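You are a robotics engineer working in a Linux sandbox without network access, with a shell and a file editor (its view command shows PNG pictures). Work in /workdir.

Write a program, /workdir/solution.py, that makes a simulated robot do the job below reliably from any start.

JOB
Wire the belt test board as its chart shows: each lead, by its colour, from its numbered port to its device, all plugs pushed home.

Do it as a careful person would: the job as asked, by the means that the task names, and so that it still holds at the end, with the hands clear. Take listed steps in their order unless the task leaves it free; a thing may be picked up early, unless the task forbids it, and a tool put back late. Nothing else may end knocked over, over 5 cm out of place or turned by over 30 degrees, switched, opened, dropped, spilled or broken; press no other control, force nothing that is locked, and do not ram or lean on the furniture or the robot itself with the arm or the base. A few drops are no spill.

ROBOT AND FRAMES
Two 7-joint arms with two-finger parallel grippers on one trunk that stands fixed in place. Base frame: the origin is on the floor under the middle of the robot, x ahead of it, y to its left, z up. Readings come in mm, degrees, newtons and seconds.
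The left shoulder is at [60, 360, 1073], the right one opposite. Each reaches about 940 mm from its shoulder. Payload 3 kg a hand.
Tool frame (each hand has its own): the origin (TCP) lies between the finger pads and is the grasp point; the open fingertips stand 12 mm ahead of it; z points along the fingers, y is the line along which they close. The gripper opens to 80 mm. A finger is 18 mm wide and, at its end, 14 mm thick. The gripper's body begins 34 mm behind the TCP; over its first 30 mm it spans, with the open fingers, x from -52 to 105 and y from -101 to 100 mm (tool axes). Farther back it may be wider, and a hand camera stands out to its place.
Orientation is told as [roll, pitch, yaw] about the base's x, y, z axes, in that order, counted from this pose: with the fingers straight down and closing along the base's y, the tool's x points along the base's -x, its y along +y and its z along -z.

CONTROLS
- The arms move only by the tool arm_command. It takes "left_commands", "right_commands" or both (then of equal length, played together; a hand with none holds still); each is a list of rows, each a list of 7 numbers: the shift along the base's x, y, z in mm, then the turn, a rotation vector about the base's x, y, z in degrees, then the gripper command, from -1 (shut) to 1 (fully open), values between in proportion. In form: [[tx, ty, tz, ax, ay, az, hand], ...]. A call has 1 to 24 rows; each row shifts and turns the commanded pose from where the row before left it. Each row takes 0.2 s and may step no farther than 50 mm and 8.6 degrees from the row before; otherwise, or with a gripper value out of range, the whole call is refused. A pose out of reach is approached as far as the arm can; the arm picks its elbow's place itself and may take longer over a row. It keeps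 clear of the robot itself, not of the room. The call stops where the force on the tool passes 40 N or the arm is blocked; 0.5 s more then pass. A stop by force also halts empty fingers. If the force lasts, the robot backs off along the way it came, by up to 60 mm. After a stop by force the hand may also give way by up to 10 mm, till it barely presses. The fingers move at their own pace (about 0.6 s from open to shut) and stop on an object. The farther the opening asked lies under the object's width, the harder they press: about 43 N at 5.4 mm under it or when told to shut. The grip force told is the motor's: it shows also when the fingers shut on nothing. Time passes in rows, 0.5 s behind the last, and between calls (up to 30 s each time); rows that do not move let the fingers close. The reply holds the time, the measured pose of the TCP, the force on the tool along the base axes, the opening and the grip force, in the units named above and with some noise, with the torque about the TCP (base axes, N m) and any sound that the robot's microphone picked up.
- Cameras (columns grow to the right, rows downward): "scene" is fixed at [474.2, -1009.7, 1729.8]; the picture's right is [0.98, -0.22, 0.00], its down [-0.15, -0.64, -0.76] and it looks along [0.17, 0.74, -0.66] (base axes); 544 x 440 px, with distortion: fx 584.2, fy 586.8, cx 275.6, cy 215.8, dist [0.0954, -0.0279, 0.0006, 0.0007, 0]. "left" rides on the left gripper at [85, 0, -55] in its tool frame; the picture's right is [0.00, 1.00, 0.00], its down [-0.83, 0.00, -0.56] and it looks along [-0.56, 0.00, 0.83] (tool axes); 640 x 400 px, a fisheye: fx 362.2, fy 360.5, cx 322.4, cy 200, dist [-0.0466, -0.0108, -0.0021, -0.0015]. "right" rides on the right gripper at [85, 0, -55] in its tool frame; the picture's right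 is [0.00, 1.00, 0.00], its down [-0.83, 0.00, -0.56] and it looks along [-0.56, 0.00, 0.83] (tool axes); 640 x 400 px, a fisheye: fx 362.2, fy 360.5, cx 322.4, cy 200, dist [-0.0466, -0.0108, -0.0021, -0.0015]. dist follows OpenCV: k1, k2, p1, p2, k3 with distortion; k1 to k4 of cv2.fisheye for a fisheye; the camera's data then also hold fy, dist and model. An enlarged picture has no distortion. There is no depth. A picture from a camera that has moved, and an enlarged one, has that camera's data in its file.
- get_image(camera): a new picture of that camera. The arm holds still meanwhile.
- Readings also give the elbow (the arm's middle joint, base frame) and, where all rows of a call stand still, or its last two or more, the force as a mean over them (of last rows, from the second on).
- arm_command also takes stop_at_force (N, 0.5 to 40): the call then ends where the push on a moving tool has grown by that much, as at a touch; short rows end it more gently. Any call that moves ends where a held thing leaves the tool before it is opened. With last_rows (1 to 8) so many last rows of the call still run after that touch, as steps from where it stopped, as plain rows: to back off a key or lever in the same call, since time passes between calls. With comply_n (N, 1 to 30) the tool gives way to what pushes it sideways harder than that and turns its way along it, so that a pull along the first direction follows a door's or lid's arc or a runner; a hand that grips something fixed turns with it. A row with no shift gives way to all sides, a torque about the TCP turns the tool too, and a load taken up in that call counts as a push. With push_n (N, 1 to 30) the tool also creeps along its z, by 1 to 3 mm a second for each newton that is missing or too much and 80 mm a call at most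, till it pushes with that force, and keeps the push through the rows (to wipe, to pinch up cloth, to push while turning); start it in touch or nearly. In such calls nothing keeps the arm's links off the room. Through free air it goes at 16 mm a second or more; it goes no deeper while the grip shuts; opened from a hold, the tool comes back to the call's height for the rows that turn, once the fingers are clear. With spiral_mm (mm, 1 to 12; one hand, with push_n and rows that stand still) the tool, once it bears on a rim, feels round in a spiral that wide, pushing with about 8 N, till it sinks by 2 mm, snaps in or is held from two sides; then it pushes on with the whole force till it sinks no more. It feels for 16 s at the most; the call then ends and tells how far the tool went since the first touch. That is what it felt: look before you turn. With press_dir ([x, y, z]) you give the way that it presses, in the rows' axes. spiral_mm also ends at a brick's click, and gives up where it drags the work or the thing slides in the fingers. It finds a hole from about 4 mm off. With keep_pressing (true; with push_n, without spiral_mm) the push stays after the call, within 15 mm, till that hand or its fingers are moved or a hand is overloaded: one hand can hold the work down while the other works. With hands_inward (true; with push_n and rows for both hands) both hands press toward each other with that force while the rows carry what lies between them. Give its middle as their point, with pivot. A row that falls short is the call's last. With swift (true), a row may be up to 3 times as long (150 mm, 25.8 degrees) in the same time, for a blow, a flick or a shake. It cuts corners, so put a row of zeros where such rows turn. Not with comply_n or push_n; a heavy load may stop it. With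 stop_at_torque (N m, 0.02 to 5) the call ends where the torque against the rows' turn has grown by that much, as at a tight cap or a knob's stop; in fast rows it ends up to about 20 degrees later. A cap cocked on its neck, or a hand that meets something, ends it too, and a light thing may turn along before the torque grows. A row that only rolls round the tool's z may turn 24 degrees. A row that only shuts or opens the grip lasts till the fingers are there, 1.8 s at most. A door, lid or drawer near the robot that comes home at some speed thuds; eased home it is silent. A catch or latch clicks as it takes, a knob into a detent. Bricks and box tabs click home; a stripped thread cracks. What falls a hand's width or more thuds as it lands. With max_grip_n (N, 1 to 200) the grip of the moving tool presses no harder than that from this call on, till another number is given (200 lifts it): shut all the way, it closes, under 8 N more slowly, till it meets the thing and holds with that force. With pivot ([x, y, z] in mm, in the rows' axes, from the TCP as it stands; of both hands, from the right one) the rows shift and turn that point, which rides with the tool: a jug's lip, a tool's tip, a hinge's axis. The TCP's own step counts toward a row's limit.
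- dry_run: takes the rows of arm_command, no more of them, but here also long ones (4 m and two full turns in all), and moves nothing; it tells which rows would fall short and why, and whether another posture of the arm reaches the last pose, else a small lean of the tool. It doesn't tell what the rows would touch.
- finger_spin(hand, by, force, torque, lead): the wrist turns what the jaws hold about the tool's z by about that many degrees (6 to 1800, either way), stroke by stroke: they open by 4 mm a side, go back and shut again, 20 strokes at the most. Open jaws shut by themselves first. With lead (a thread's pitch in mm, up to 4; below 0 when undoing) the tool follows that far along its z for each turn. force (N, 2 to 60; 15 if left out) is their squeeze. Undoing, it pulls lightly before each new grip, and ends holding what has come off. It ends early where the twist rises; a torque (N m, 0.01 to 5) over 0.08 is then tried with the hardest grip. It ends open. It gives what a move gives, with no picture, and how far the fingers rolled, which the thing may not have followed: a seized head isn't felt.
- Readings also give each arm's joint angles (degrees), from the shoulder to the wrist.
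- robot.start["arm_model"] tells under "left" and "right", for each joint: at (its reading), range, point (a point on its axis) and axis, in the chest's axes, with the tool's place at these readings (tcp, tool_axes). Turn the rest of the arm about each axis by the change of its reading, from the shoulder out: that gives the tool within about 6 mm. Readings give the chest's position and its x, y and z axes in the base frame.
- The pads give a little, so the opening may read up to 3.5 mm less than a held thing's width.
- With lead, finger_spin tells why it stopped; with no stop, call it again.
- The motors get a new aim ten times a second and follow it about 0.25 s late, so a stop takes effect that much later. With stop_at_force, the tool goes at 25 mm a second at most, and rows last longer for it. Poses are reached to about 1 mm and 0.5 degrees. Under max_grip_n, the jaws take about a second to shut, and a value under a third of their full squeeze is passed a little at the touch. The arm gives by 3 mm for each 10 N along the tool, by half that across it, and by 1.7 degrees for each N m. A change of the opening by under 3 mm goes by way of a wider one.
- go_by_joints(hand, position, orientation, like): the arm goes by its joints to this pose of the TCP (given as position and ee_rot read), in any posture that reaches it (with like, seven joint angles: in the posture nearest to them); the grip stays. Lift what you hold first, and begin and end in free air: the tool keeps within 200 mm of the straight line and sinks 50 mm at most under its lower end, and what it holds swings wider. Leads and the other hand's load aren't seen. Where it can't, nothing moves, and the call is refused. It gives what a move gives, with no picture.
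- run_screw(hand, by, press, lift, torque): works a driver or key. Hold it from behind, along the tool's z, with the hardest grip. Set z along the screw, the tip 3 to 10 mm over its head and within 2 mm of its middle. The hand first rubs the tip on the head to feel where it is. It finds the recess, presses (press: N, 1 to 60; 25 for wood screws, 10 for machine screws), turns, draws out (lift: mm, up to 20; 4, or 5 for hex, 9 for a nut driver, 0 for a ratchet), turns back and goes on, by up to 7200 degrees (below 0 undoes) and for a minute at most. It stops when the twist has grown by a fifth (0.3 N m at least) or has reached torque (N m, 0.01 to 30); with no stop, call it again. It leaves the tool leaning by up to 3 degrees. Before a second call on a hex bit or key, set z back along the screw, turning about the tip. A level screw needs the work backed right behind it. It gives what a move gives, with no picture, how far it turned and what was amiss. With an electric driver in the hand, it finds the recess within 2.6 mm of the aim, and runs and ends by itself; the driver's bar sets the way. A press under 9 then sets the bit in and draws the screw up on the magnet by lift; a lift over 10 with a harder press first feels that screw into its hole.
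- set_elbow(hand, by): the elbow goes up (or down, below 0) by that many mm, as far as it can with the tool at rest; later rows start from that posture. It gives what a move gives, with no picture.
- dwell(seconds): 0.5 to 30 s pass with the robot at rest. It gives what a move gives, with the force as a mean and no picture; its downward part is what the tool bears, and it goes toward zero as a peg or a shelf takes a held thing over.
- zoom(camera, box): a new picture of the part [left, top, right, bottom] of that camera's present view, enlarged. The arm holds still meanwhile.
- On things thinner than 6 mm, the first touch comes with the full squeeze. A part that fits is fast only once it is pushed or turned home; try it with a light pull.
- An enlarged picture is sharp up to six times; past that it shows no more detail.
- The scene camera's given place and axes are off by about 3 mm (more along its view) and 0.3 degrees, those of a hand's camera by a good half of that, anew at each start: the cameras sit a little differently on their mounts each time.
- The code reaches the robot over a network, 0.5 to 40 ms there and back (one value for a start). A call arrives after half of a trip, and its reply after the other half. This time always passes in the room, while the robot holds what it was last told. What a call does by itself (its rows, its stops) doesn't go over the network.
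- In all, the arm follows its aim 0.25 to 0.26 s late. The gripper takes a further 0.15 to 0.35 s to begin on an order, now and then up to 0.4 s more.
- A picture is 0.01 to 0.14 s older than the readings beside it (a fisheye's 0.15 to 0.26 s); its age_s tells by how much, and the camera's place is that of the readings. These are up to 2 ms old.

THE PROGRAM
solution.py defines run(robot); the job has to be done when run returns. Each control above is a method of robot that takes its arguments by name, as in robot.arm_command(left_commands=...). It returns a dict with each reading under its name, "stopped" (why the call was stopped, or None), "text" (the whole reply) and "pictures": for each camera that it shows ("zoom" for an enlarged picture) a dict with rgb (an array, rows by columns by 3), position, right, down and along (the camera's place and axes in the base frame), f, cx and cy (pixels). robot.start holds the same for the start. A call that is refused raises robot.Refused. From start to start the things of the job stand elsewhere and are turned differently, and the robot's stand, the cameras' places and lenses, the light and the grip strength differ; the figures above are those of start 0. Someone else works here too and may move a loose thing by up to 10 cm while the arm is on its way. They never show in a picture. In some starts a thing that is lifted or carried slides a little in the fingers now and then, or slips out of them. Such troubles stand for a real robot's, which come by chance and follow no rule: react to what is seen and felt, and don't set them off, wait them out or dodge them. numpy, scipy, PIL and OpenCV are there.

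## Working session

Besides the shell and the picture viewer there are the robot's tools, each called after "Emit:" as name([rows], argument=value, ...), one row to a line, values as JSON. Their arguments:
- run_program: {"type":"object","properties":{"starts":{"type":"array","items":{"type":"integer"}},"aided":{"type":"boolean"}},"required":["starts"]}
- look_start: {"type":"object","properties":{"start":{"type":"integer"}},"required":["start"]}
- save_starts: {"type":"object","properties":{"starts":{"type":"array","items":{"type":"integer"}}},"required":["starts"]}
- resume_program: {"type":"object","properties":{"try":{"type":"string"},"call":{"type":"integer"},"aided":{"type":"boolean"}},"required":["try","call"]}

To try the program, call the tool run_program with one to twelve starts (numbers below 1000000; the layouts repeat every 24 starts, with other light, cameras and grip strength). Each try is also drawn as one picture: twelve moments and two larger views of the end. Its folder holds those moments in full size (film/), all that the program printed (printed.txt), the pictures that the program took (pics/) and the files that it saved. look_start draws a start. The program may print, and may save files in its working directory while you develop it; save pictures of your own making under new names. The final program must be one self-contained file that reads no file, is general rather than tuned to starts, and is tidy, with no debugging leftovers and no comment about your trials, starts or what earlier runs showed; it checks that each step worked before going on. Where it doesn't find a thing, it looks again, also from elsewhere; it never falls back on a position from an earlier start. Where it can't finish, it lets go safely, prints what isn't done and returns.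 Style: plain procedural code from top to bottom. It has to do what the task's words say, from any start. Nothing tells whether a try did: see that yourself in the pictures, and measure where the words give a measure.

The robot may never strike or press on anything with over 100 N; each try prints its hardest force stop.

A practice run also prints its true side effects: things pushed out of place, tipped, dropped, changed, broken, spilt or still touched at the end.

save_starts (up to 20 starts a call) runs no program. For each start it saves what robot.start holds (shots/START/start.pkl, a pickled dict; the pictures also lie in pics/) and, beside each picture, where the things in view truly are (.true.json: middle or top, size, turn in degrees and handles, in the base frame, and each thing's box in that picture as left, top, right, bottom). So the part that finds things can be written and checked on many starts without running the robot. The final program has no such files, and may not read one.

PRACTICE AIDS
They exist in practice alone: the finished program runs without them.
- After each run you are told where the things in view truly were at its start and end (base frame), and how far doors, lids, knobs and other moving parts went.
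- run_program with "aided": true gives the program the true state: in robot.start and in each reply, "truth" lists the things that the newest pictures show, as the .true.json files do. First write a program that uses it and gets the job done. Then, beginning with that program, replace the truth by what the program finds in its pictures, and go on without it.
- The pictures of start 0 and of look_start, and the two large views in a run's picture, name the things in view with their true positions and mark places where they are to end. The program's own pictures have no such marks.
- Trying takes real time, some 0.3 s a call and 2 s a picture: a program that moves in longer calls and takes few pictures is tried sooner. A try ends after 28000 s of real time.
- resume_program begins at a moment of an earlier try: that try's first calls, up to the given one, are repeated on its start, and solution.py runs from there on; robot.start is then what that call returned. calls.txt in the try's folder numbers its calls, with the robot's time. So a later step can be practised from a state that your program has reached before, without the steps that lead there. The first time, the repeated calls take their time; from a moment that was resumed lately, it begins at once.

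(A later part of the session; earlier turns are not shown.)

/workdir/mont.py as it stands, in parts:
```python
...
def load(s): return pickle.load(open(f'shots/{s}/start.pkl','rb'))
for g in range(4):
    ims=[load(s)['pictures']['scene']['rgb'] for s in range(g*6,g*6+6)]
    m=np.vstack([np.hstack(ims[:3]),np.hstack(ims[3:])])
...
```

Emit:
run_program(starts=[0], aided=true)

```text
start 0: the program ran to its end; ended at 4 s after 13 calls; force stops 0; side effects: none; picture: runs/003_start0/film.png
truly, at the start (base frame, mm): yellow lead middle [710.0, 349.0, 743.0]; yellow plug middle [683.0, 208.0, 747.0], turned -1.0 degrees; yellow plug middle [731.0, 207.0, 747.0], turned 178.0 degrees; green lead middle [543.0, -318.0, 741.0]; green plug middle [573.0, -178.0, 747.0], turned -23.0 degrees; green plug middle [617.0, -196.0, 747.0], turned -23.0 degrees; orange lead middle [641.0, 374.0, 743.0]; orange plug middle [586.0, 242.0, 747.0], turned -12.0 degrees; orange plug middle [632.0, 231.0, 747.0], turned 167.0 degrees; blue lead middle [641.0, -333.0, 743.0]; blue plug middle [683.0, -196.0, 747.0], turned 153.0 degrees; blue plug middle [725.0, -217.0, 747.0], turned 152.0 degrees; purple lead middle [561.0, 84.0, 743.0]; purple plug middle [605.0, -53.0, 747.0], turned -152.0 degrees; purple plug middle [647.0, -30.0, 747.0], turned -152.0 degrees
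truly, at the end (base frame, mm): yellow lead middle [710.0, 349.0, 743.0]; yellow plug middle [683.0, 208.0, 747.0], turned -1.0 degrees; yellow plug middle [731.0, 207.0, 747.0], turned 178.0 degrees; green lead middle [543.0, -318.0, 741.0]; green plug middle [573.0, -178.0, 747.0], turned -23.0 degrees; green plug middle [617.0, -196.0, 747.0], turned -23.0 degrees; orange lead middle [641.0, 374.0, 743.0]; orange plug middle [586.0, 242.0, 747.0], turned -12.0 degrees; orange plug middle [632.0, 231.0, 747.0], turned 167.0 degrees; blue lead middle [641.0, -333.0, 743.0]; blue plug middle [683.0, -196.0, 747.0], turned 153.0 degrees; blue plug middle [725.0, -217.0, 747.0], turned 152.0 degrees; purple lead middle [561.0, 84.0, 743.0]; purple plug middle [605.0, -53.0, 747.0], turned -152.0 degrees; purple plug middle [647.0, -30.0, 747.0], turned -152.0 degrees
_force: [-0.2, -0.8, 0.3]
left_torque: [-0.02, -0.02, 0.01]
left_finger_gap: 80.0
left_grip_force: 0.0
left_joint angles: [11.5, 16.2, 4.7, 124.5, -2.1, 39.4, 17.6]
left_elbow: [225.0, 319.6, 1355.0]
right_position: [601.4, -200.4, 899.9]
right_ee_rot: [-0.1, 0.2, 0.0]
right_force: [-0.2, -0.8, 0.4]
right_torque: [-0.03, -0.02, 0.0]
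right_finger_gap: 79.9
right_grip_force: 0.1
right_joint angles: [8.5, 16.9, 8.0, 123.9, -3.7, 39.6, 18.9]
right_elbow: [226.4, -323.9, 1348.1]
right joints allow a turn about the tool's z of: [110.0, -260.0]
chest position: [-0.2, -0.2, 1073.0]
chest axes: [[1.0, 0.0, 0.0002], [0.0, 1.0, 0.0], [-0.0002, 0.0, 1.0]] []
taken
0.82 times; it has an f, cx and cy of its own {'position': array([514.6, 205.2, 956.3]), 'right': array([-1.e-03,  1.e+00,  8.e-04]), 'down': array([8.277e-01, 4.000e-04, 5.612e-01]), 'along': array([ 0.5612,  0.0013, -0.8277]), 'f': 298.5, 'cx': 639.8, 'cy': -0.2, 'age_s': 0.221, 'rgb': (640, 640, 3)}
0.82 times; it has an f, cx and cy of its own {'position': array([514.8, 205.3, 956.2]), 'right': array([-1.2e-03,  1.0e+00,  8.0e-04]), 'down': array([8.278e-01, 5.000e-04, 5.610e-01]), 'along': array([ 0.561 ,  0.0014, -0.8278]), 'f': 297.4, 'cx': 2.1, 'cy': 2.1, 'age_s': 0.215, 'rgb': (640, 640, 3)}
1.78 times; it has an f, cx and cy of its own {'position': array([514.8, 205.3, 956.2]), 'right': array([-1.3e-03,  1.0e+00,  8.0e-04]), 'down': array([8.279e-01, 6.000e-04, 5.609e-01]), 'along': array([ 0.5609,  0.0014, -0.8279]), 'f': 646.5, 'cx': 325.6, 'cy': 319.8, 'age_s': 0.221, 'rgb': (640, 640, 3)}
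taken
0.82 times; it has an f, cx and cy of its own {'position': array([ 516.4, -200.4,  953.9]), 'right': array([-3.e-03,  1.e+00,  2.e-04]), 'down': array([0.8274, 0.0024, 0.5616]), 'along': array([ 0.5616,  0.002 , -0.8274]), 'f': 298.5, 'cx': 639.8, 'cy': -0.2, 'age_s': 0.196, 'rgb': (640, 640, 3)}
0.82 times; it has an f, cx and cy of its own {'position': array([ 516.4, -200.4,  953.9]), 'right': array([-3.e-03,  1.e+00,  3.e-04]), 'down': array([0.8272, 0.0023, 0.5619]), 'along': array([ 0.5619,  0.002 , -0.8272]), 'f': 297.4, 'cx': 2.1, 'cy': 2.1, 'age_s': 0.223, 'rgb': (640, 640, 3)}
1.78 times; it has an f, cx and cy of its own {'position': array([ 516.4, -200.4,  953.9]), 'right': array([-2.9e-03,  1.0e+00,  4.0e-04]), 'down': array([0.8272, 0.0022, 0.5619]), 'along': array([ 0.5619,  0.002 , -0.8272]), 'f': 646.5, 'cx': 325.6, 'cy': 319.8, 'age_s': 0.193, 'rgb': (640, 640, 3)}
every row is in reach
```

```bash
cd /workdir; ls -R runs/003_start0; head -c 3500 runs/003_start0/printed.txt; cat runs/003_start0/calls.txt | cut -c1-200
```

```text
runs/003_start0:
calls.txt
film
film.png
log.pkl
pics
printed.txt
solution.py

runs/003_start0/film:
00_0s.png
01_0s.png
02_0s.png
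03_0s.png
04_0s.png
05_0s.png
06_4s.png
07_4s.png
08_4s.png
09_4s.png
10_4s.png
11_4s.png

runs/003_start0/pics:
000_left.json
000_left.png
000_right.json
000_right.png
000_scene.json
000_scene.png
003_left.json
003_left.png
004_zoom.json
004_zoom.png
005_zoom.json
005_zoom.png
006_zoom.json
006_zoom.png
007_right.json
007_right.png
008_zoom.json
008_zoom.png
009_zoom.json
009_zoom.png
010_zoom.json
010_zoom.png
011_zoom.json
011_zoom.png
012_zoom.json
012_zoom.png
/workdir/runs/003_start0 ['.link', 'solution.py', 'printed.txt', 'pics'] 3.13.15 (main, Aug  5 2026, 12:25:43) [GCC 15.3.0] ['Refused', 'start']
12.3.0 True
[{'name': 'yellow lead', 'centre': [710.0, 349.0, 743.0], 'corners': [[729.0, 439.0, 742.0], [694.0, 443.0, 742.0], [684.0, 242.0, 747.0], [732.0, 241.0, 747.0]], 'top_z': 747.0}, {'name': 'yellow plug', 'centre': [683.0, 208.0, 747.0], 'size': [15.0, 15.0, 51.0], 'yaw': -1.0, 'tilt': 90, 'foot_top_z': [740.0, 755.0]}, {'name': 'yellow plug', 'centre': [731.0, 207.0, 747.0], 'size': [15.0, 15.0, 51.0], 'yaw': 178.0, 'tilt': 90, 'foot_top_z': [740.0, 755.0]}, {'name': 'green lead', 'centre': [543.0, -318.0, 741.0], 'corners': [[560.0, -209.0, 747.0], [495.0, -401.0, 733.0], [524.0, -411.0, 741.0], [605.0, -227.0, 747.0]], 'top_z': 747.0}, {'name': 'green plug', 'centre': [573.0, -178.0, 747.0], 'size': [15.0, 15.0, 51.0], 'yaw': -23.0, 'tilt': 90, 'foot_top_z': [739.0, 756.0]}, {'name': 'green plug', 'centre': [617.0, -196.0, 747.0], 'size': [15.0, 15.0, 51.0], 'yaw': -23.0, 'tilt': 90, 'foot_top_z': [739.0, 756.0]}, {'name': 'orange lead', 'centre': [641.0, 374.0, 743.0], 'corners': [[643.0, 469.0, 742.0], [593.0, 274.0, 747.0], [640.0, 263.0, 747.0], [677.0, 458.0, 742.0]], 'top_z': 747.0}, {'name': 'orange plug', 'centre': [586.0, 242.0, 747.0], 'size':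 [15.0, 15.0, 51.0], 'yaw': -12.0, 'tilt': 90, 'foot_top_z': [740.0, 755.0]}, {'name': 'orange plug', 'centre': [632.0, 231.0, 747.0], 'size': [15.0, 15.0, 51.0], 'yaw': 167.0, 'tilt': 90, 'foot_top_z': [740.0, 755.0]}, {'name': 'blue lead', 'centre': [641.0, -333.0, 743.0], 'corners': [[668.0, -226.0, 747.0], [581.0, -403.0, 742.0], [620.0, -419.0, 742.0], [711.0, -247.0, 747.0]], 'top_z': 747.0}, {'name': 'blue plug', 'centre': [683.0, -196.0, 747.0], 'size': [15.0, 15.0, 51.0], 'yaw': 153.0, 'tilt': 90, 'foot_top_z': [740.0, 755.0]}, {'name': 'blue plug', 'centre': [725.0, -217.0, 747.0], 'size': [15.0, 15.0, 51.0], 'yaw': 152.0, 'tilt': 90, 'foot_top_z': [740.0, 755.0]}, {'name': 'purple lead', 'centre': [561.0, 84.0, 743.0], 'corners': [[533.0, 171.0, 742.0], [501.0, 157.0, 738.0], [589.0, -23.0, 747.0], [631.0, -1.0, 747.0]], 'top_z': 747.0}, {'name': 'purple plug', 'centre': [605.0, -53.0, 747.0], 'size': [15.0, 15.0, 51.0], 'yaw': -152.0, 'tilt': 90, 'foot_top_z': [739.0, 756.0]}, {'name': 'purple plug', 'centre': [647.0, -30.0, 747.0], 'size': [15.0, 15.0, 51.0], 'yaw': -152.0, 'tilt': 90, 'foot_top_z': [739.0, 756.0]}]
t: 1.6
left_position: [599.7, 203.3, 901.7]
left_ee_rot: [0.0, 0.2, -0.1]
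left_force: [0.3, -0.2, -0.3]
left_torque: [0.03, -0.07, 0.0]
left_finger_gap: 80.0
left_grip_force: 0.1
left_joint angles: [11.4, 16.3, 4.8, 124.4, -2.1, 39.6, 17.5]
left_elbow: [225.0, 319.6, 1355.0]
right_position: [459.8, -244.2, 1058.0]
right_ee_rot: [0.0, 0.0, 0.0]
right_force: [-0.2, 0.0, 0.7]
right_torque: [-0.02, -0.01, 0.01]
right_finger_gap: 79.9
right_grip_force: 0.0
right_joint angles: [8.5, -22.1, 7.3, 143.7, 3.2, 58.3, 13.6]
right_elbow: [17.0, -358.1, 1397.8]
left joints allow a turn about the tool's z of: [260.0, -110.0]
chest position: [-0.2, -0.2, 1073.0]
chest axes: [[1.0, -0.0001, 0.0003], [0.0001, 1.0, 0.0], [-0.0003, 0.0, 1.0]] []
t: 3.3
left_position: [599.6, 203.1, 901.7]
left_ee_rot: [0.0, 0.0, -0.1]
left_force: [-0.2, -0.8, 0.3]
left_torque: [-0.02, -0.02, 0.01]
left_finger_gap: 80.0
left_grip_force: 0.0
left_joint angles: [11.5, 16.2, 4.7, 124.5, -2.1, 39.4, 17.6]
left_elbow: [225.0, 319.6, 1355.0]
right_pos1 1.6 s arm_command
2 3.3 s arm_command
3 3.4 s get_image
4 3.4 s zoom
5 3.5 s zoom
6 3.5 s zoom
7 3.6 s get_image
8 3.6 s zoom
9 3.7 s zoom
10 3.7 s zoom
11 3.8 s zoom
12 3.8 s zoom
13 3.9 s dry_run
```

View /workdir/runs/003_start0/pics/003_left.png

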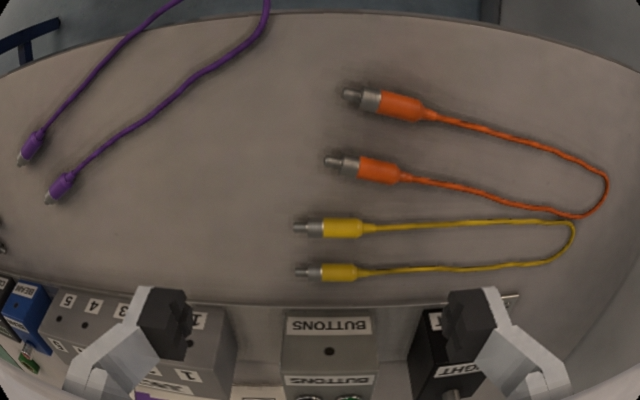

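View /workdir/runs/003_start0/pics/006_zoom.png

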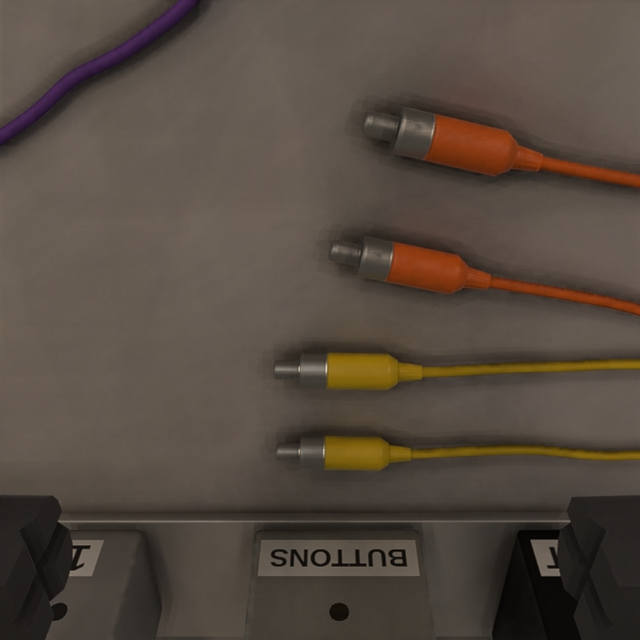

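View /workdir/runs/003_start0/pics/010_zoom.png

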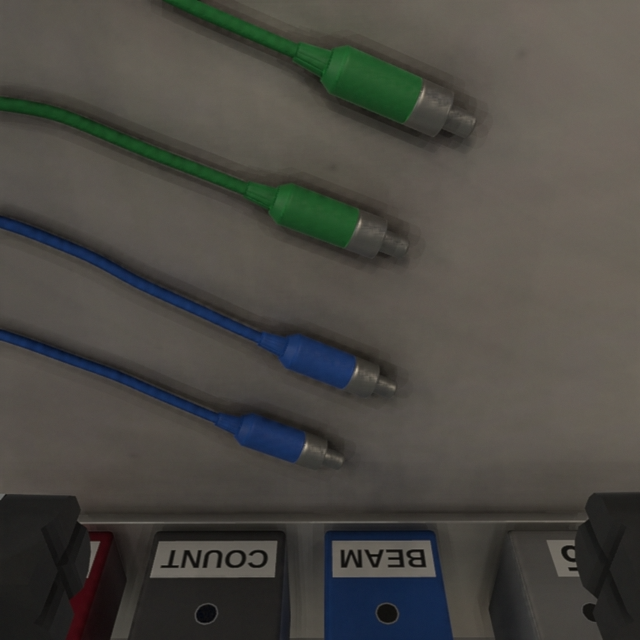

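View /workdir/runs/003_start0/pics/012_zoom.png

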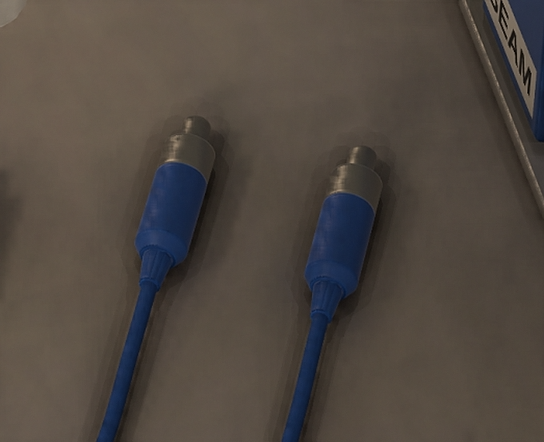

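```bash
cd /workdir; cat > dev.py <<'E'
import numpy as np, cv2, pickle, json
from scipy.spatial.transform import Rotation as Rot
R0=np.diag([-1.,1,-1])
def ori(roll=0,pitch=0,yaw=0): return Rot.from_euler('xyz',[roll,pitch,yaw],degrees=True).as_matrix()@R0
def cam_R(c): return np.array([c['right'],c['down'],c['along']],float)
def project(c,P):
    q=(np.asarray(P,float)-np.array(c['position']))@cam_R(c).T
    m=c.get('model')
    if m=='fisheye':
        r=np.hypot(q[...,0],q[...,1])+1e-12; t=np.arctan2(r,q[...,2]); k=c['dist']
        s=t*(1+k[0]*t**2+k[1]*t**4+k[2]*t**6+k[3]*t**8)/r
        x,y=q[...,0]*s,q[...,1]*s
    else:
        x,y=q[...,0]/q[...,2],q[...,1]/q[...,2]
        if m=='radial':
            k=c['dist']; r2=x*x+y*y; s=1+k[0]*r2+k[1]*r2**2+k[4]*r2**3
            x,y=x*s+2*k[2]*x*y+k[3]*(r2+2*x*x),y*s+k[2]*(r2+2*y*y)+2*k[3]*x*y
    return np.stack([c['f']*x+c['cx'],c.get('fy',c['f'])*y+c['cy']],-1)
def rays(c,uv):
    uv=np.asarray(uv,float)
    x=(uv[...,0]-c['cx'])/c['f']; y=(uv[...,1]-c['cy'])/c.get('fy',c['f'])
    m=c.get('model')
    if m=='fisheye':
        k=c['dist']; td=np.hypot(x,y)+1e-12; t=td.copy()
        for _ in range(20): t=td/(1+k[0]*t**2+k[1]*t**4+k[2]*t**6+k[3]*t**8)
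        d=np.stack([x/td*np.sin(t),y/td*np.sin(t),np.cos(t)],-1)
    else:
        if m=='radial':
            p=cv2.undistortPoints(np.stack([x,y],-1).reshape(-1,1,2),np.eye(3),np.array(c['dist'])).reshape(uv.shape); x,y=p[...,0],p[...,1]
        d=np.stack([x,y,np.ones_like(x)],-1); d/=np.linalg.norm(d,axis=-1,keepdims=True)
    return d@cam_R(c)
def triang(obs):
    A=np.zeros((3,3));b=np.zeros(3)
    for c,uv in obs:
        d=rays(c,uv); M=np.eye(3)-np.outer(d,d); A+=M; b+=M@np.array(c['position'])
    return np.linalg.solve(A,b)
def loadpic(path):
    c=json.load(open(path.replace('.png','.json'))); c['rgb']=cv2.imread(path)[...,::-1].copy(); return c
def ortho(c,o,ex,ey,w,h,s):
    u,v=np.meshgrid(np.arange(int(w*s))/s,np.arange(int(h*s))/s)
    P=np.array(o,float)+u[...,None]*np.array(ex,float)+v[...,None]*np.array(ey,float)
    uv=project(c,P).astype(np.float32)
    return cv2.remap(c['rgb'],uv[...,0],uv[...,1],cv2.INTER_LINEAR)
def save(n,rgb): cv2.imwrite(n,np.ascontiguousarray(rgb[...,::-1]))
class D:
    def __init__(s,robot):
        s.r=robot; s.last=robot.start; s.grip={'left':1,'right':1}; s.log=[]
    def pose(s,h): return np.array(s.last[h+'_position']),ori(*s.last[h+'_ee_rot'])
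    def cmd(s,h,rows,**kw):
        s.last=s.r.arm_command(**{h+'_commands':[[float(x) for x in r] for r in rows]},**kw); return s.last
    def move(s,h,p,R=None,step=40,fix=1,**kw):
        for it in range(1+fix):
            p0,Ra=s.pose(h); d=np.array(p)-p0
            w=np.zeros(3) if R is None else Rot.from_matrix(R@Ra.T).as_rotvec(degrees=True)
            if it and np.linalg.norm(d)<.4 and np.linalg.norm(w)<.3: break
            n=int(max(1,np.ceil(np.linalg.norm(d)/step),np.ceil(np.linalg.norm(w)/8)))
            left=n
            while left:
                k=min(24,left); left-=k
                r=s.cmd(h,[[*(d/n),*(w/n),s.grip[h]]]*k,**kw)
                if r['stopped']: print('STOP',r['stopped']); return r
        return s.last
    def hand(s,h,g,**kw):
        s.grip[h]=g; return s.cmd(h,[[0,0,0,0,0,0,g]],**kw)
    def pic(s,h,tag=''):
        s.last=s.r.get_image(camera=h); s.log.append((tag,s.last)); return s.last['pictures'][h]
    def zoom(s,h,box,tag=''):
        r=s.r.zoom(camera=h,box=[int(b) for b in box]); s.log.append((tag,r)); return r['pictures']['zoom']
    def zoom_at(s,h,c,P,half,tag=''):
        u,v=project(c,P); H,W=c['rgb'].shape[:2]
        return s.zoom(h,[max(0,u-half),max(0,v-half),min(W,u+half),min(H,v+half)],tag)
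    def show(s,h,tag=''):
        r=s.last; print(tag,'t',r['t'],r[h+'_position'],r[h+'_ee_rot'],'F',r[h+'_force'],'T',r[h+'_torque'],'gap',r[h+'_finger_gap'],r[h+'_grip_force'],r['stopped'],[l for l in r['text'].split('\n') if not l.startswith(('left','right','chest','t:'))])
    def dump(s): pickle.dump(s.log,open('log.pkl','wb'))
E
cat > solution.py <<'E'
import sys; sys.path.insert(0,'/workdir')
from dev import *
def run(robot):
    d=D(robot)
    for h,ys in (('left',[280,170,60]),('right',[-280,-170,-60])):
        for y in ys:
            d.move(h,[700,y,900],ori(0,-30,0)); d.show(h)
            c=d.pic(h); d.zoom(h,[170,50,470,350])
            d.move(h,[700,y,830],ori(0,-15,0)); d.show(h)
            c=d.pic(h); d.zoom(h,[220,200,420,400])
        d.move(h,[600,ys[0],950],ori())
    # one hand seen by the other
    d.move('right',[600,-50,950],ori(0,0,0))
    d.move('left',[600,200,950],ori(-56,0,0)@R0@ori(0,0,-90)); d.show('left')
    d.pic('left'); d.zoom('left',[170,50,470,350])
    d.move('right',[600,-50,950],ori(0,0,90))
    d.pic('left'); d.zoom('left',[170,50,470,350])
    d.dump()
E
```

```text
(no output)
```

Emit:
run_program(starts=[0])

```text
start 0: the program crashed; ended at 3 s after 4 calls; force stops 0; side effects: none; picture: runs/004_start0/film.png
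truly, at the start (base frame, mm): yellow lead middle [710.0, 349.0, 743.0]; yellow plug middle [683.0, 208.0, 747.0], turned -1.0 degrees; yellow plug middle [731.0, 207.0, 747.0], turned 178.0 degrees; green lead middle [543.0, -318.0, 741.0]; green plug middle [573.0, -178.0, 747.0], turned -23.0 degrees; green plug middle [617.0, -196.0, 747.0], turned -23.0 degrees; orange lead middle [641.0, 374.0, 743.0]; orange plug middle [586.0, 242.0, 747.0], turned -12.0 degrees; orange plug middle [632.0, 231.0, 747.0], turned 167.0 degrees; blue lead middle [641.0, -333.0, 743.0]; blue plug middle [683.0, -196.0, 747.0], turned 153.0 degrees; blue plug middle [725.0, -217.0, 747.0], turned 152.0 degrees; purple lead middle [561.0, 84.0, 743.0]; purple plug middle [605.0, -53.0, 747.0], turned -152.0 degrees; purple plug middle [647.0, -30.0, 747.0], turned -152.0 degrees
truly, at the end (base frame, mm): yellow lead middle [710.0, 349.0, 743.0]; yellow plug middle [683.0, 208.0, 747.0], turned -1.0 degrees; yellow plug middle [731.0, 207.0, 747.0], turned 178.0 degrees; green lead middle [543.0, -318.0, 741.0]; green plug middle [573.0, -178.0, 747.0], turned -23.0 degrees; green plug middle [617.0, -196.0, 747.0], turned -23.0 degrees; orange lead middle [641.0, 374.0, 743.0]; orange plug middle [586.0, 242.0, 747.0], turned -12.0 degrees; orange plug middle [632.0, 231.0, 747.0], turned 167.0 degrees; blue lead middle [641.0, -333.0, 743.0]; blue plug middle [683.0, -196.0, 747.0], turned 153.0 degrees; blue plug middle [725.0, -217.0, 747.0], turned 152.0 degrees; purple lead middle [561.0, 84.0, 743.0]; purple plug middle [605.0, -53.0, 747.0], turned -152.0 degrees; purple plug middle [647.0, -30.0, 747.0], turned -152.0 degrees
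 t 2.7 [699.6, 279.8, 899.0] [0.1, -30.1, -0.2] F [0.2, 1.1, -1.0] T [-0.02, 0.0, -0.04] gap 80.0 0.0 None []
Traceback (most recent call last):
  File "solution.py", line 9, in run
    d.move(h,[700,y,830],ori(0,-15,0)); d.show(h)
    ~~~~~~^^^^^^^^^^^^^^^^^^^^^^^^^^^^
  File "/workdir/dev.py", line 53, in move
    p0,Ra=s.pose(h); d=np.array(p)-p0
          ~~~~~~^^^
  File "/workdir/dev.py", line 48, in pose
    def pose(s,h): return np.array(s.last[h+'_position']),ori(*s.last[h+'_ee_rot'])
                                   ~~~~~~^^^^^^^^^^^^^^^
KeyError: 'left_position'
```

```bash
cd /workdir; python3 - <<'E'
s=open('dev.py').read()
s=s.replace("s.last=s.r.get_image(camera=h); s.log.append((tag,s.last)); return s.last['pictures'][h]","r=s.r.get_image(camera=h); s.log.append((tag,r,s.last)); return r['pictures'][h]")
s=s.replace("s.log.append((tag,r)); return r['pictures']['zoom']","s.log.append((tag,r,s.last)); return r['pictures']['zoom']")
open('dev.py','w').write(s)
E
```

```text
(no output)
```

Emit:
run_program(starts=[0], aided=true)

```text
start 0: the program ran to its end; ended at 45 s after 62 calls; force stops 0; side effects: none; picture: runs/005_start0/film.png
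truly, at the start (base frame, mm): yellow lead middle [710.0, 349.0, 743.0]; yellow plug middle [683.0, 208.0, 747.0], turned -1.0 degrees; yellow plug middle [731.0, 207.0, 747.0], turned 178.0 degrees; green lead middle [543.0, -318.0, 741.0]; green plug middle [573.0, -178.0, 747.0], turned -23.0 degrees; green plug middle [617.0, -196.0, 747.0], turned -23.0 degrees; orange lead middle [641.0, 374.0, 743.0]; orange plug middle [586.0, 242.0, 747.0], turned -12.0 degrees; orange plug middle [632.0, 231.0, 747.0], turned 167.0 degrees; blue lead middle [641.0, -333.0, 743.0]; blue plug middle [683.0, -196.0, 747.0], turned 153.0 degrees; blue plug middle [725.0, -217.0, 747.0], turned 152.0 degrees; purple lead middle [561.0, 84.0, 743.0]; purple plug middle [605.0, -53.0, 747.0], turned -152.0 degrees; purple plug middle [647.0, -30.0, 747.0], turned -152.0 degrees
truly, at the end (base frame, mm): yellow lead middle [710.0, 349.0, 743.0]; yellow plug middle [683.0, 208.0, 747.0], turned -1.0 degrees; yellow plug middle [731.0, 207.0, 747.0], turned 178.0 degrees; green lead middle [543.0, -318.0, 741.0]; green plug middle [573.0, -178.0, 747.0], turned -23.0 degrees; green plug middle [617.0, -196.0, 747.0], turned -23.0 degrees; orange lead middle [641.0, 374.0, 743.0]; orange plug middle [586.0, 242.0, 747.0], turned -12.0 degrees; orange plug middle [632.0, 231.0, 747.0], turned 167.0 degrees; blue lead middle [641.0, -333.0, 743.0]; blue plug middle [683.0, -196.0, 747.0], turned 153.0 degrees; blue plug middle [725.0, -217.0, 747.0], turned 152.0 degrees; purple lead middle [561.0, 84.0, 743.0]; purple plug middle [605.0, -53.0, 747.0], turned -152.0 degrees; purple plug middle [647.0, -30.0, 747.0], turned -152.0 degrees
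 t 2.9 [699.5, 279.3, 900.7] [-0.5, -30.3, 0.2] F [0.2, 0.9, -1.0] T [-0.01, 0.0, -0.03] gap 80.0 0.0 None []
 t 4.8 [700.2, 280.5, 830.1] [0.3, -14.9, -0.2] F [1.0, -0.4, -0.3] T [0.0, -0.01, 0.0] gap 80.0 0.0 None []
 t 7.0 [699.8, 168.1, 900.0] [-0.4, -30.1, 0.3] F [-0.4, 0.2, -0.6] T [0.02, 0.03, 0.02] gap 80.0 0.1 None []
 t 9.0 [700.4, 170.1, 830.4] [0.1, -15.0, -0.1] F [0.3, 0.1, 0.4] T [-0.03, 0.0, 0.0] gap 80.0 0.0 None []
 t 11.2 [699.8, 59.7, 900.8] [-0.2, -30.0, -0.2] F [0.5, -0.2, -0.5] T [-0.01, 0.0, -0.02] gap 80.0 0.0 None []
 t 13.0 [700.2, 60.4, 829.9] [0.3, -14.9, -0.3] F [0.8, 0.1, -0.5] T [-0.01, 0.01, 0.0] gap 80.0 0.0 None []
 t 18.7 [700.6, -279.7, 900.2] [0.1, -30.1, -0.2] F [0.2, -0.2, 0.2] T [-0.01, -0.01, 0.01] gap 79.9 0.1 None []
 t 20.5 [700.1, -279.7, 829.5] [0.0, -14.9, -0.2] F [0.1, 0.2, -0.8] T [0.0, 0.03, -0.05] gap 79.9 0.0 None []
 t 24.2 [700.0, -169.5, 900.9] [0.1, -30.2, 0.0] F [-0.1, 0.2, 0.3] T [-0.01, 0.01, -0.03] gap 79.9 0.1 None []
 t 26.1 [700.1, -171.5, 829.1] [0.1, -15.0, 0.0] F [0.3, 0.0, 0.0] T [0.0, 0.02, -0.02] gap 79.9 0.0 None []
 t 29.8 [698.5, -58.1, 899.6] [-0.3, -30.1, 0.0] F [0.4, -0.6, 0.3] T [0.02, -0.01, 0.0] gap 79.9 0.0 None []
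 t 31.6 [699.4, -59.7, 829.3] [-0.1, -15.1, 0.4] F [0.4, -0.5, -0.2] T [0.03, -0.04, -0.02] gap 79.9 0.1 None []
 t 40.9 [600.2, 199.7, 949.8] [-0.2, -56.1, -89.7] F [0.2, 0.1, 0.4] T [0.02, -0.03, -0.06] gap 80.0 0.0 None []
```

```bash
cd /workdir; cat > sheet.py <<'E'
import sys,glob,cv2,numpy as np
def sheet(files,out,cols=3,w=640,rot=False):
    ims=[]
    for f in files:
        im=cv2.imread(f)
        if rot: im=im[::-1,::-1]
        im=cv2.resize(im,(w,int(im.shape[0]*w/im.shape[1])),interpolation=cv2.INTER_AREA)
        cv2.putText(im,f.split('/')[-1][:-4],(5,18),0,.6,(0,255,255),2); ims.append(im)
    rows=[]
    for i in range(0,len(ims),cols):
        r=ims[i:i+cols]; H=max(x.shape[0] for x in r)
        r=[np.pad(x,((0,H-x.shape[0]),(0,0),(0,0))) for x in r]; r=np.hstack(r)
        rows.append(np.pad(r,((0,0),(0,cols*w-r.shape[1]),(0,0))))
    cv2.imwrite(out,np.vstack(rows))
if __name__=='__main__':
    a=sys.argv; sheet(a[5:],a[1],int(a[2]),int(a[3]),a[4]=='r')
E
ls runs/005_start0/pics/*.png | xargs -n1 basename | tr '\n' ' '; python3 sheet.py v/a.png 3 560 r $(ls runs/005_start0/pics/*_left.png | sed -n 2,7p) $(ls runs/005_start0/pics/*_right.png | sed -n 2,7p); python3 sheet.py v/b.png 2 640 r $(ls runs/005_start0/pics/*_zoom.png | tail -2)
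```

```text
000_left.png 000_right.png 000_scene.png 003_left.png 004_zoom.png 007_left.png 008_zoom.png 012_left.png 013_zoom.png 016_left.png 017_zoom.png 020_left.png 021_zoom.png 025_left.png 026_zoom.png 032_right.png 033_zoom.png 036_right.png 037_zoom.png 041_right.png 042_zoom.png 045_right.png 046_zoom.png 050_right.png 051_zoom.png 054_right.png 055_zoom.png 063_left.png 064_zoom.png 068_left.png 069_zoom.png 
```

View /workdir/v/a.png

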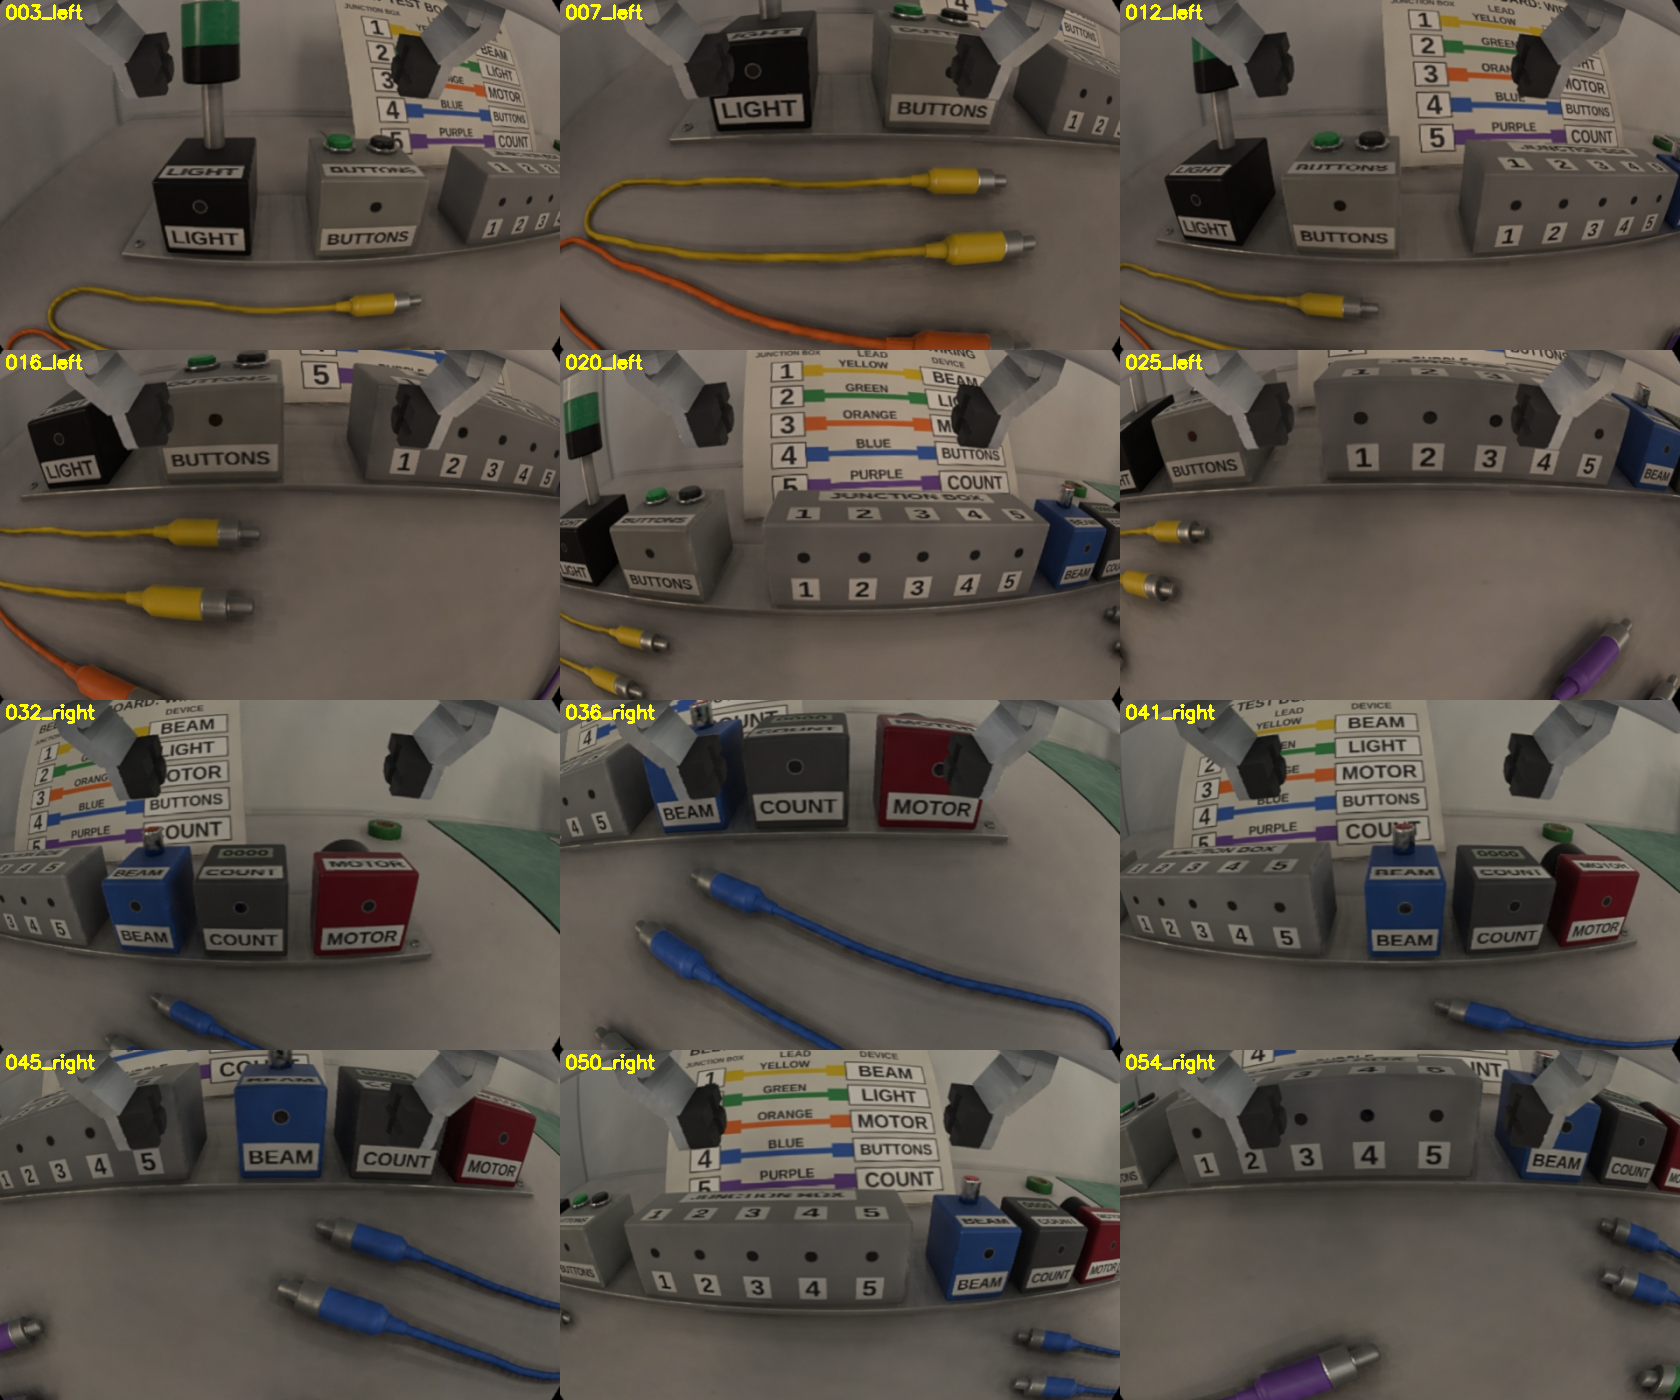

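View /workdir/v/b.png

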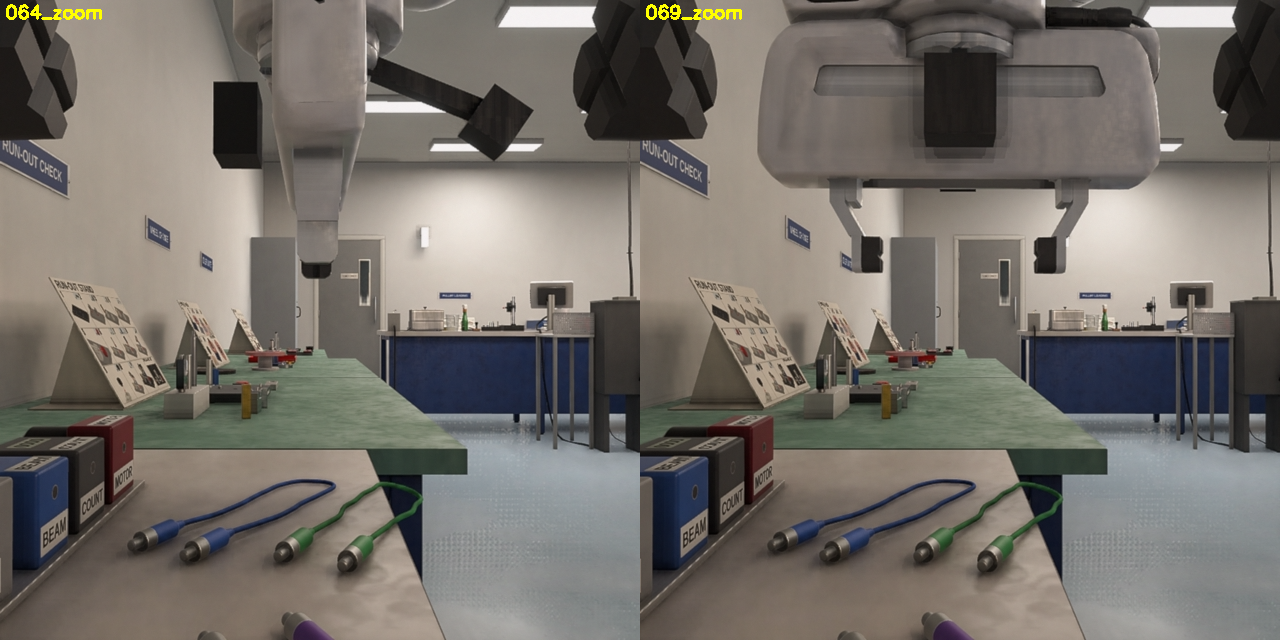

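```bash
cd /workdir; cat > m1.py <<'E'
from dev import *
P='runs/005_start0/pics/'
L=lambda n:loadpic(P+n+'.png')
def un(x,y,col,row): return [639-((x-560*col)*640/560),399-((y-350*row)*640/560)]
a=triang([(L('020_left'),un(804,557,1,1)),(L('025_left'),un(1361,417,2,1)),(L('012_left'),un(1515,205,2,0))]);print(a)
b=triang([(L('050_right'),un(872,1256,1,3)),(L('054_right'),un(1436,1115,2,3)),(L('041_right'),un(1280,907,2,2))]);print(b)
c=triang([(L('003_left'),un(200,207,0,0)),(L('007_left'),un(753,70,1,0)),(L('012_left'),un(1196,200,2,0))]);print(c)
e=triang([(L('032_right'),un(368,906,0,2)),(L('036_right'),un(939,770,1,2)),(L('041_right'),un(1606,901,2,2))]);print(e)
u=(e-c);u[2]=0;u/=np.linalg.norm(u);print(u)
o=c-u*70; o[2]=850
ims=[ortho(L(n),o,u,[0,0,-1],700,120,2.4) for n in ['003_left','012_left','020_left','050_right','041_right','032_right']]
save('v/a.png',np.vstack(ims))
z=L('069_zoom'); save('v/b.png',cv2.resize(z['rgb'][::-1,::-1][150:300,150:450],None,fx=4,fy=4,interpolation=cv2.INTER_CUBIC))
E
python3 m1.py
```

```text
[784.55456688  84.34089956 790.5819916 ]
[785.18026644 -82.63560785 789.96974738]
[783.81662072 334.82816294 790.57088775]
[ 784.91993928 -343.46312206  790.48119423]
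[ 0.00162661 -0.99999868  0.        ]
```

View /workdir/v/a.png

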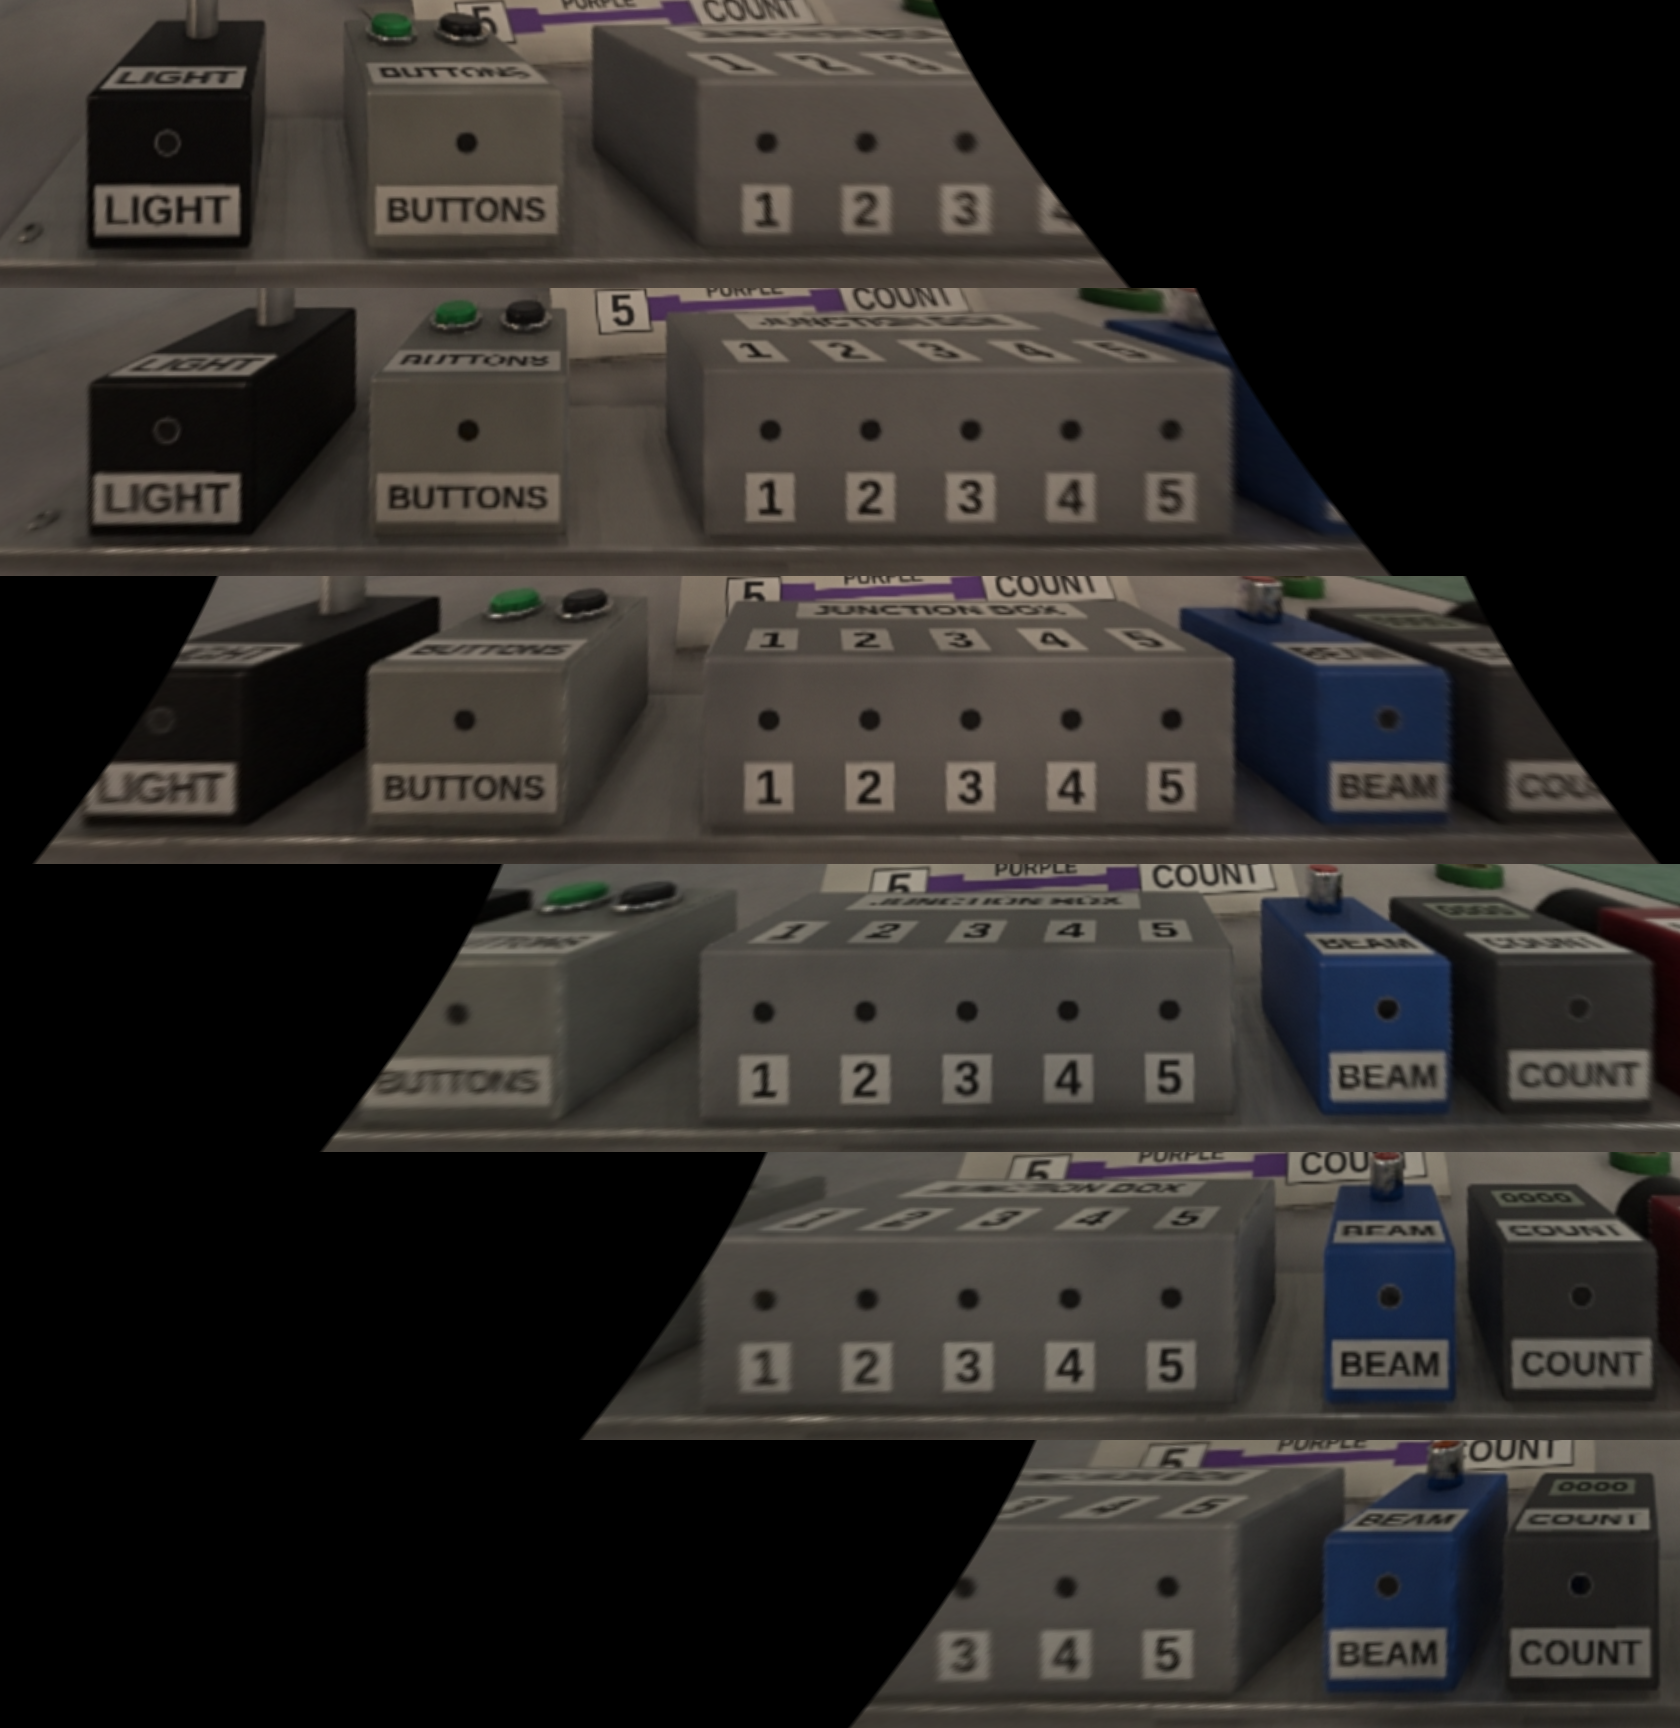

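```bash
cd /workdir; cat > solution.py <<'E'
import sys; sys.path.insert(0,'/workdir')
from dev import *
def run(robot):
    d=D(robot); h='left'
    # look straight down on the plug
    d.move(h,[683+40,208,830],ori(0,34,0)); d.show(h)
    c=d.pic(h); d.zoom_at(h,c,[683,208,747.5],110)
    d.zoom(h,[140,280,260,400])
    d.move(h,[683,208,830],ori(0,0,-90)); d.hand(h,-.2); d.show(h)
    c=d.pic(h); d.zoom_at(h,c,[683,208,747.5],90)
    d.move(h,[683,212,765],ori(0,0,-90)); d.show(h)
    d.move(h,[683,212,745],None,fix=0,stop_at_force=3); d.show(h,'touch')
    d.move(h,[683,212,752.5],None,fix=1); d.show(h,'up')
    c=d.pic(h); d.zoom(h,[220,200,420,400])
    d.hand(h,-1); d.show(h,'shut')
    c=d.pic(h); d.zoom(h,[220,200,420,400])
    d.move(h,[683,212,830],None,fix=0); d.show(h,'lift')
    c=d.pic(h); d.zoom(h,[220,200,420,400])
    d.move(h,[680,84,830],ori(0,0,0)); d.show(h,'turned')
    c=d.pic(h); d.zoom(h,[220,200,420,400])
    d.move('right',[680,-150,860],ori(0,-45,90)); d.show('right')
    c=d.pic('right'); d.zoom_at('right',c,[680,84,830],60)
    d.dump()
E
```

```text
(no output)
```

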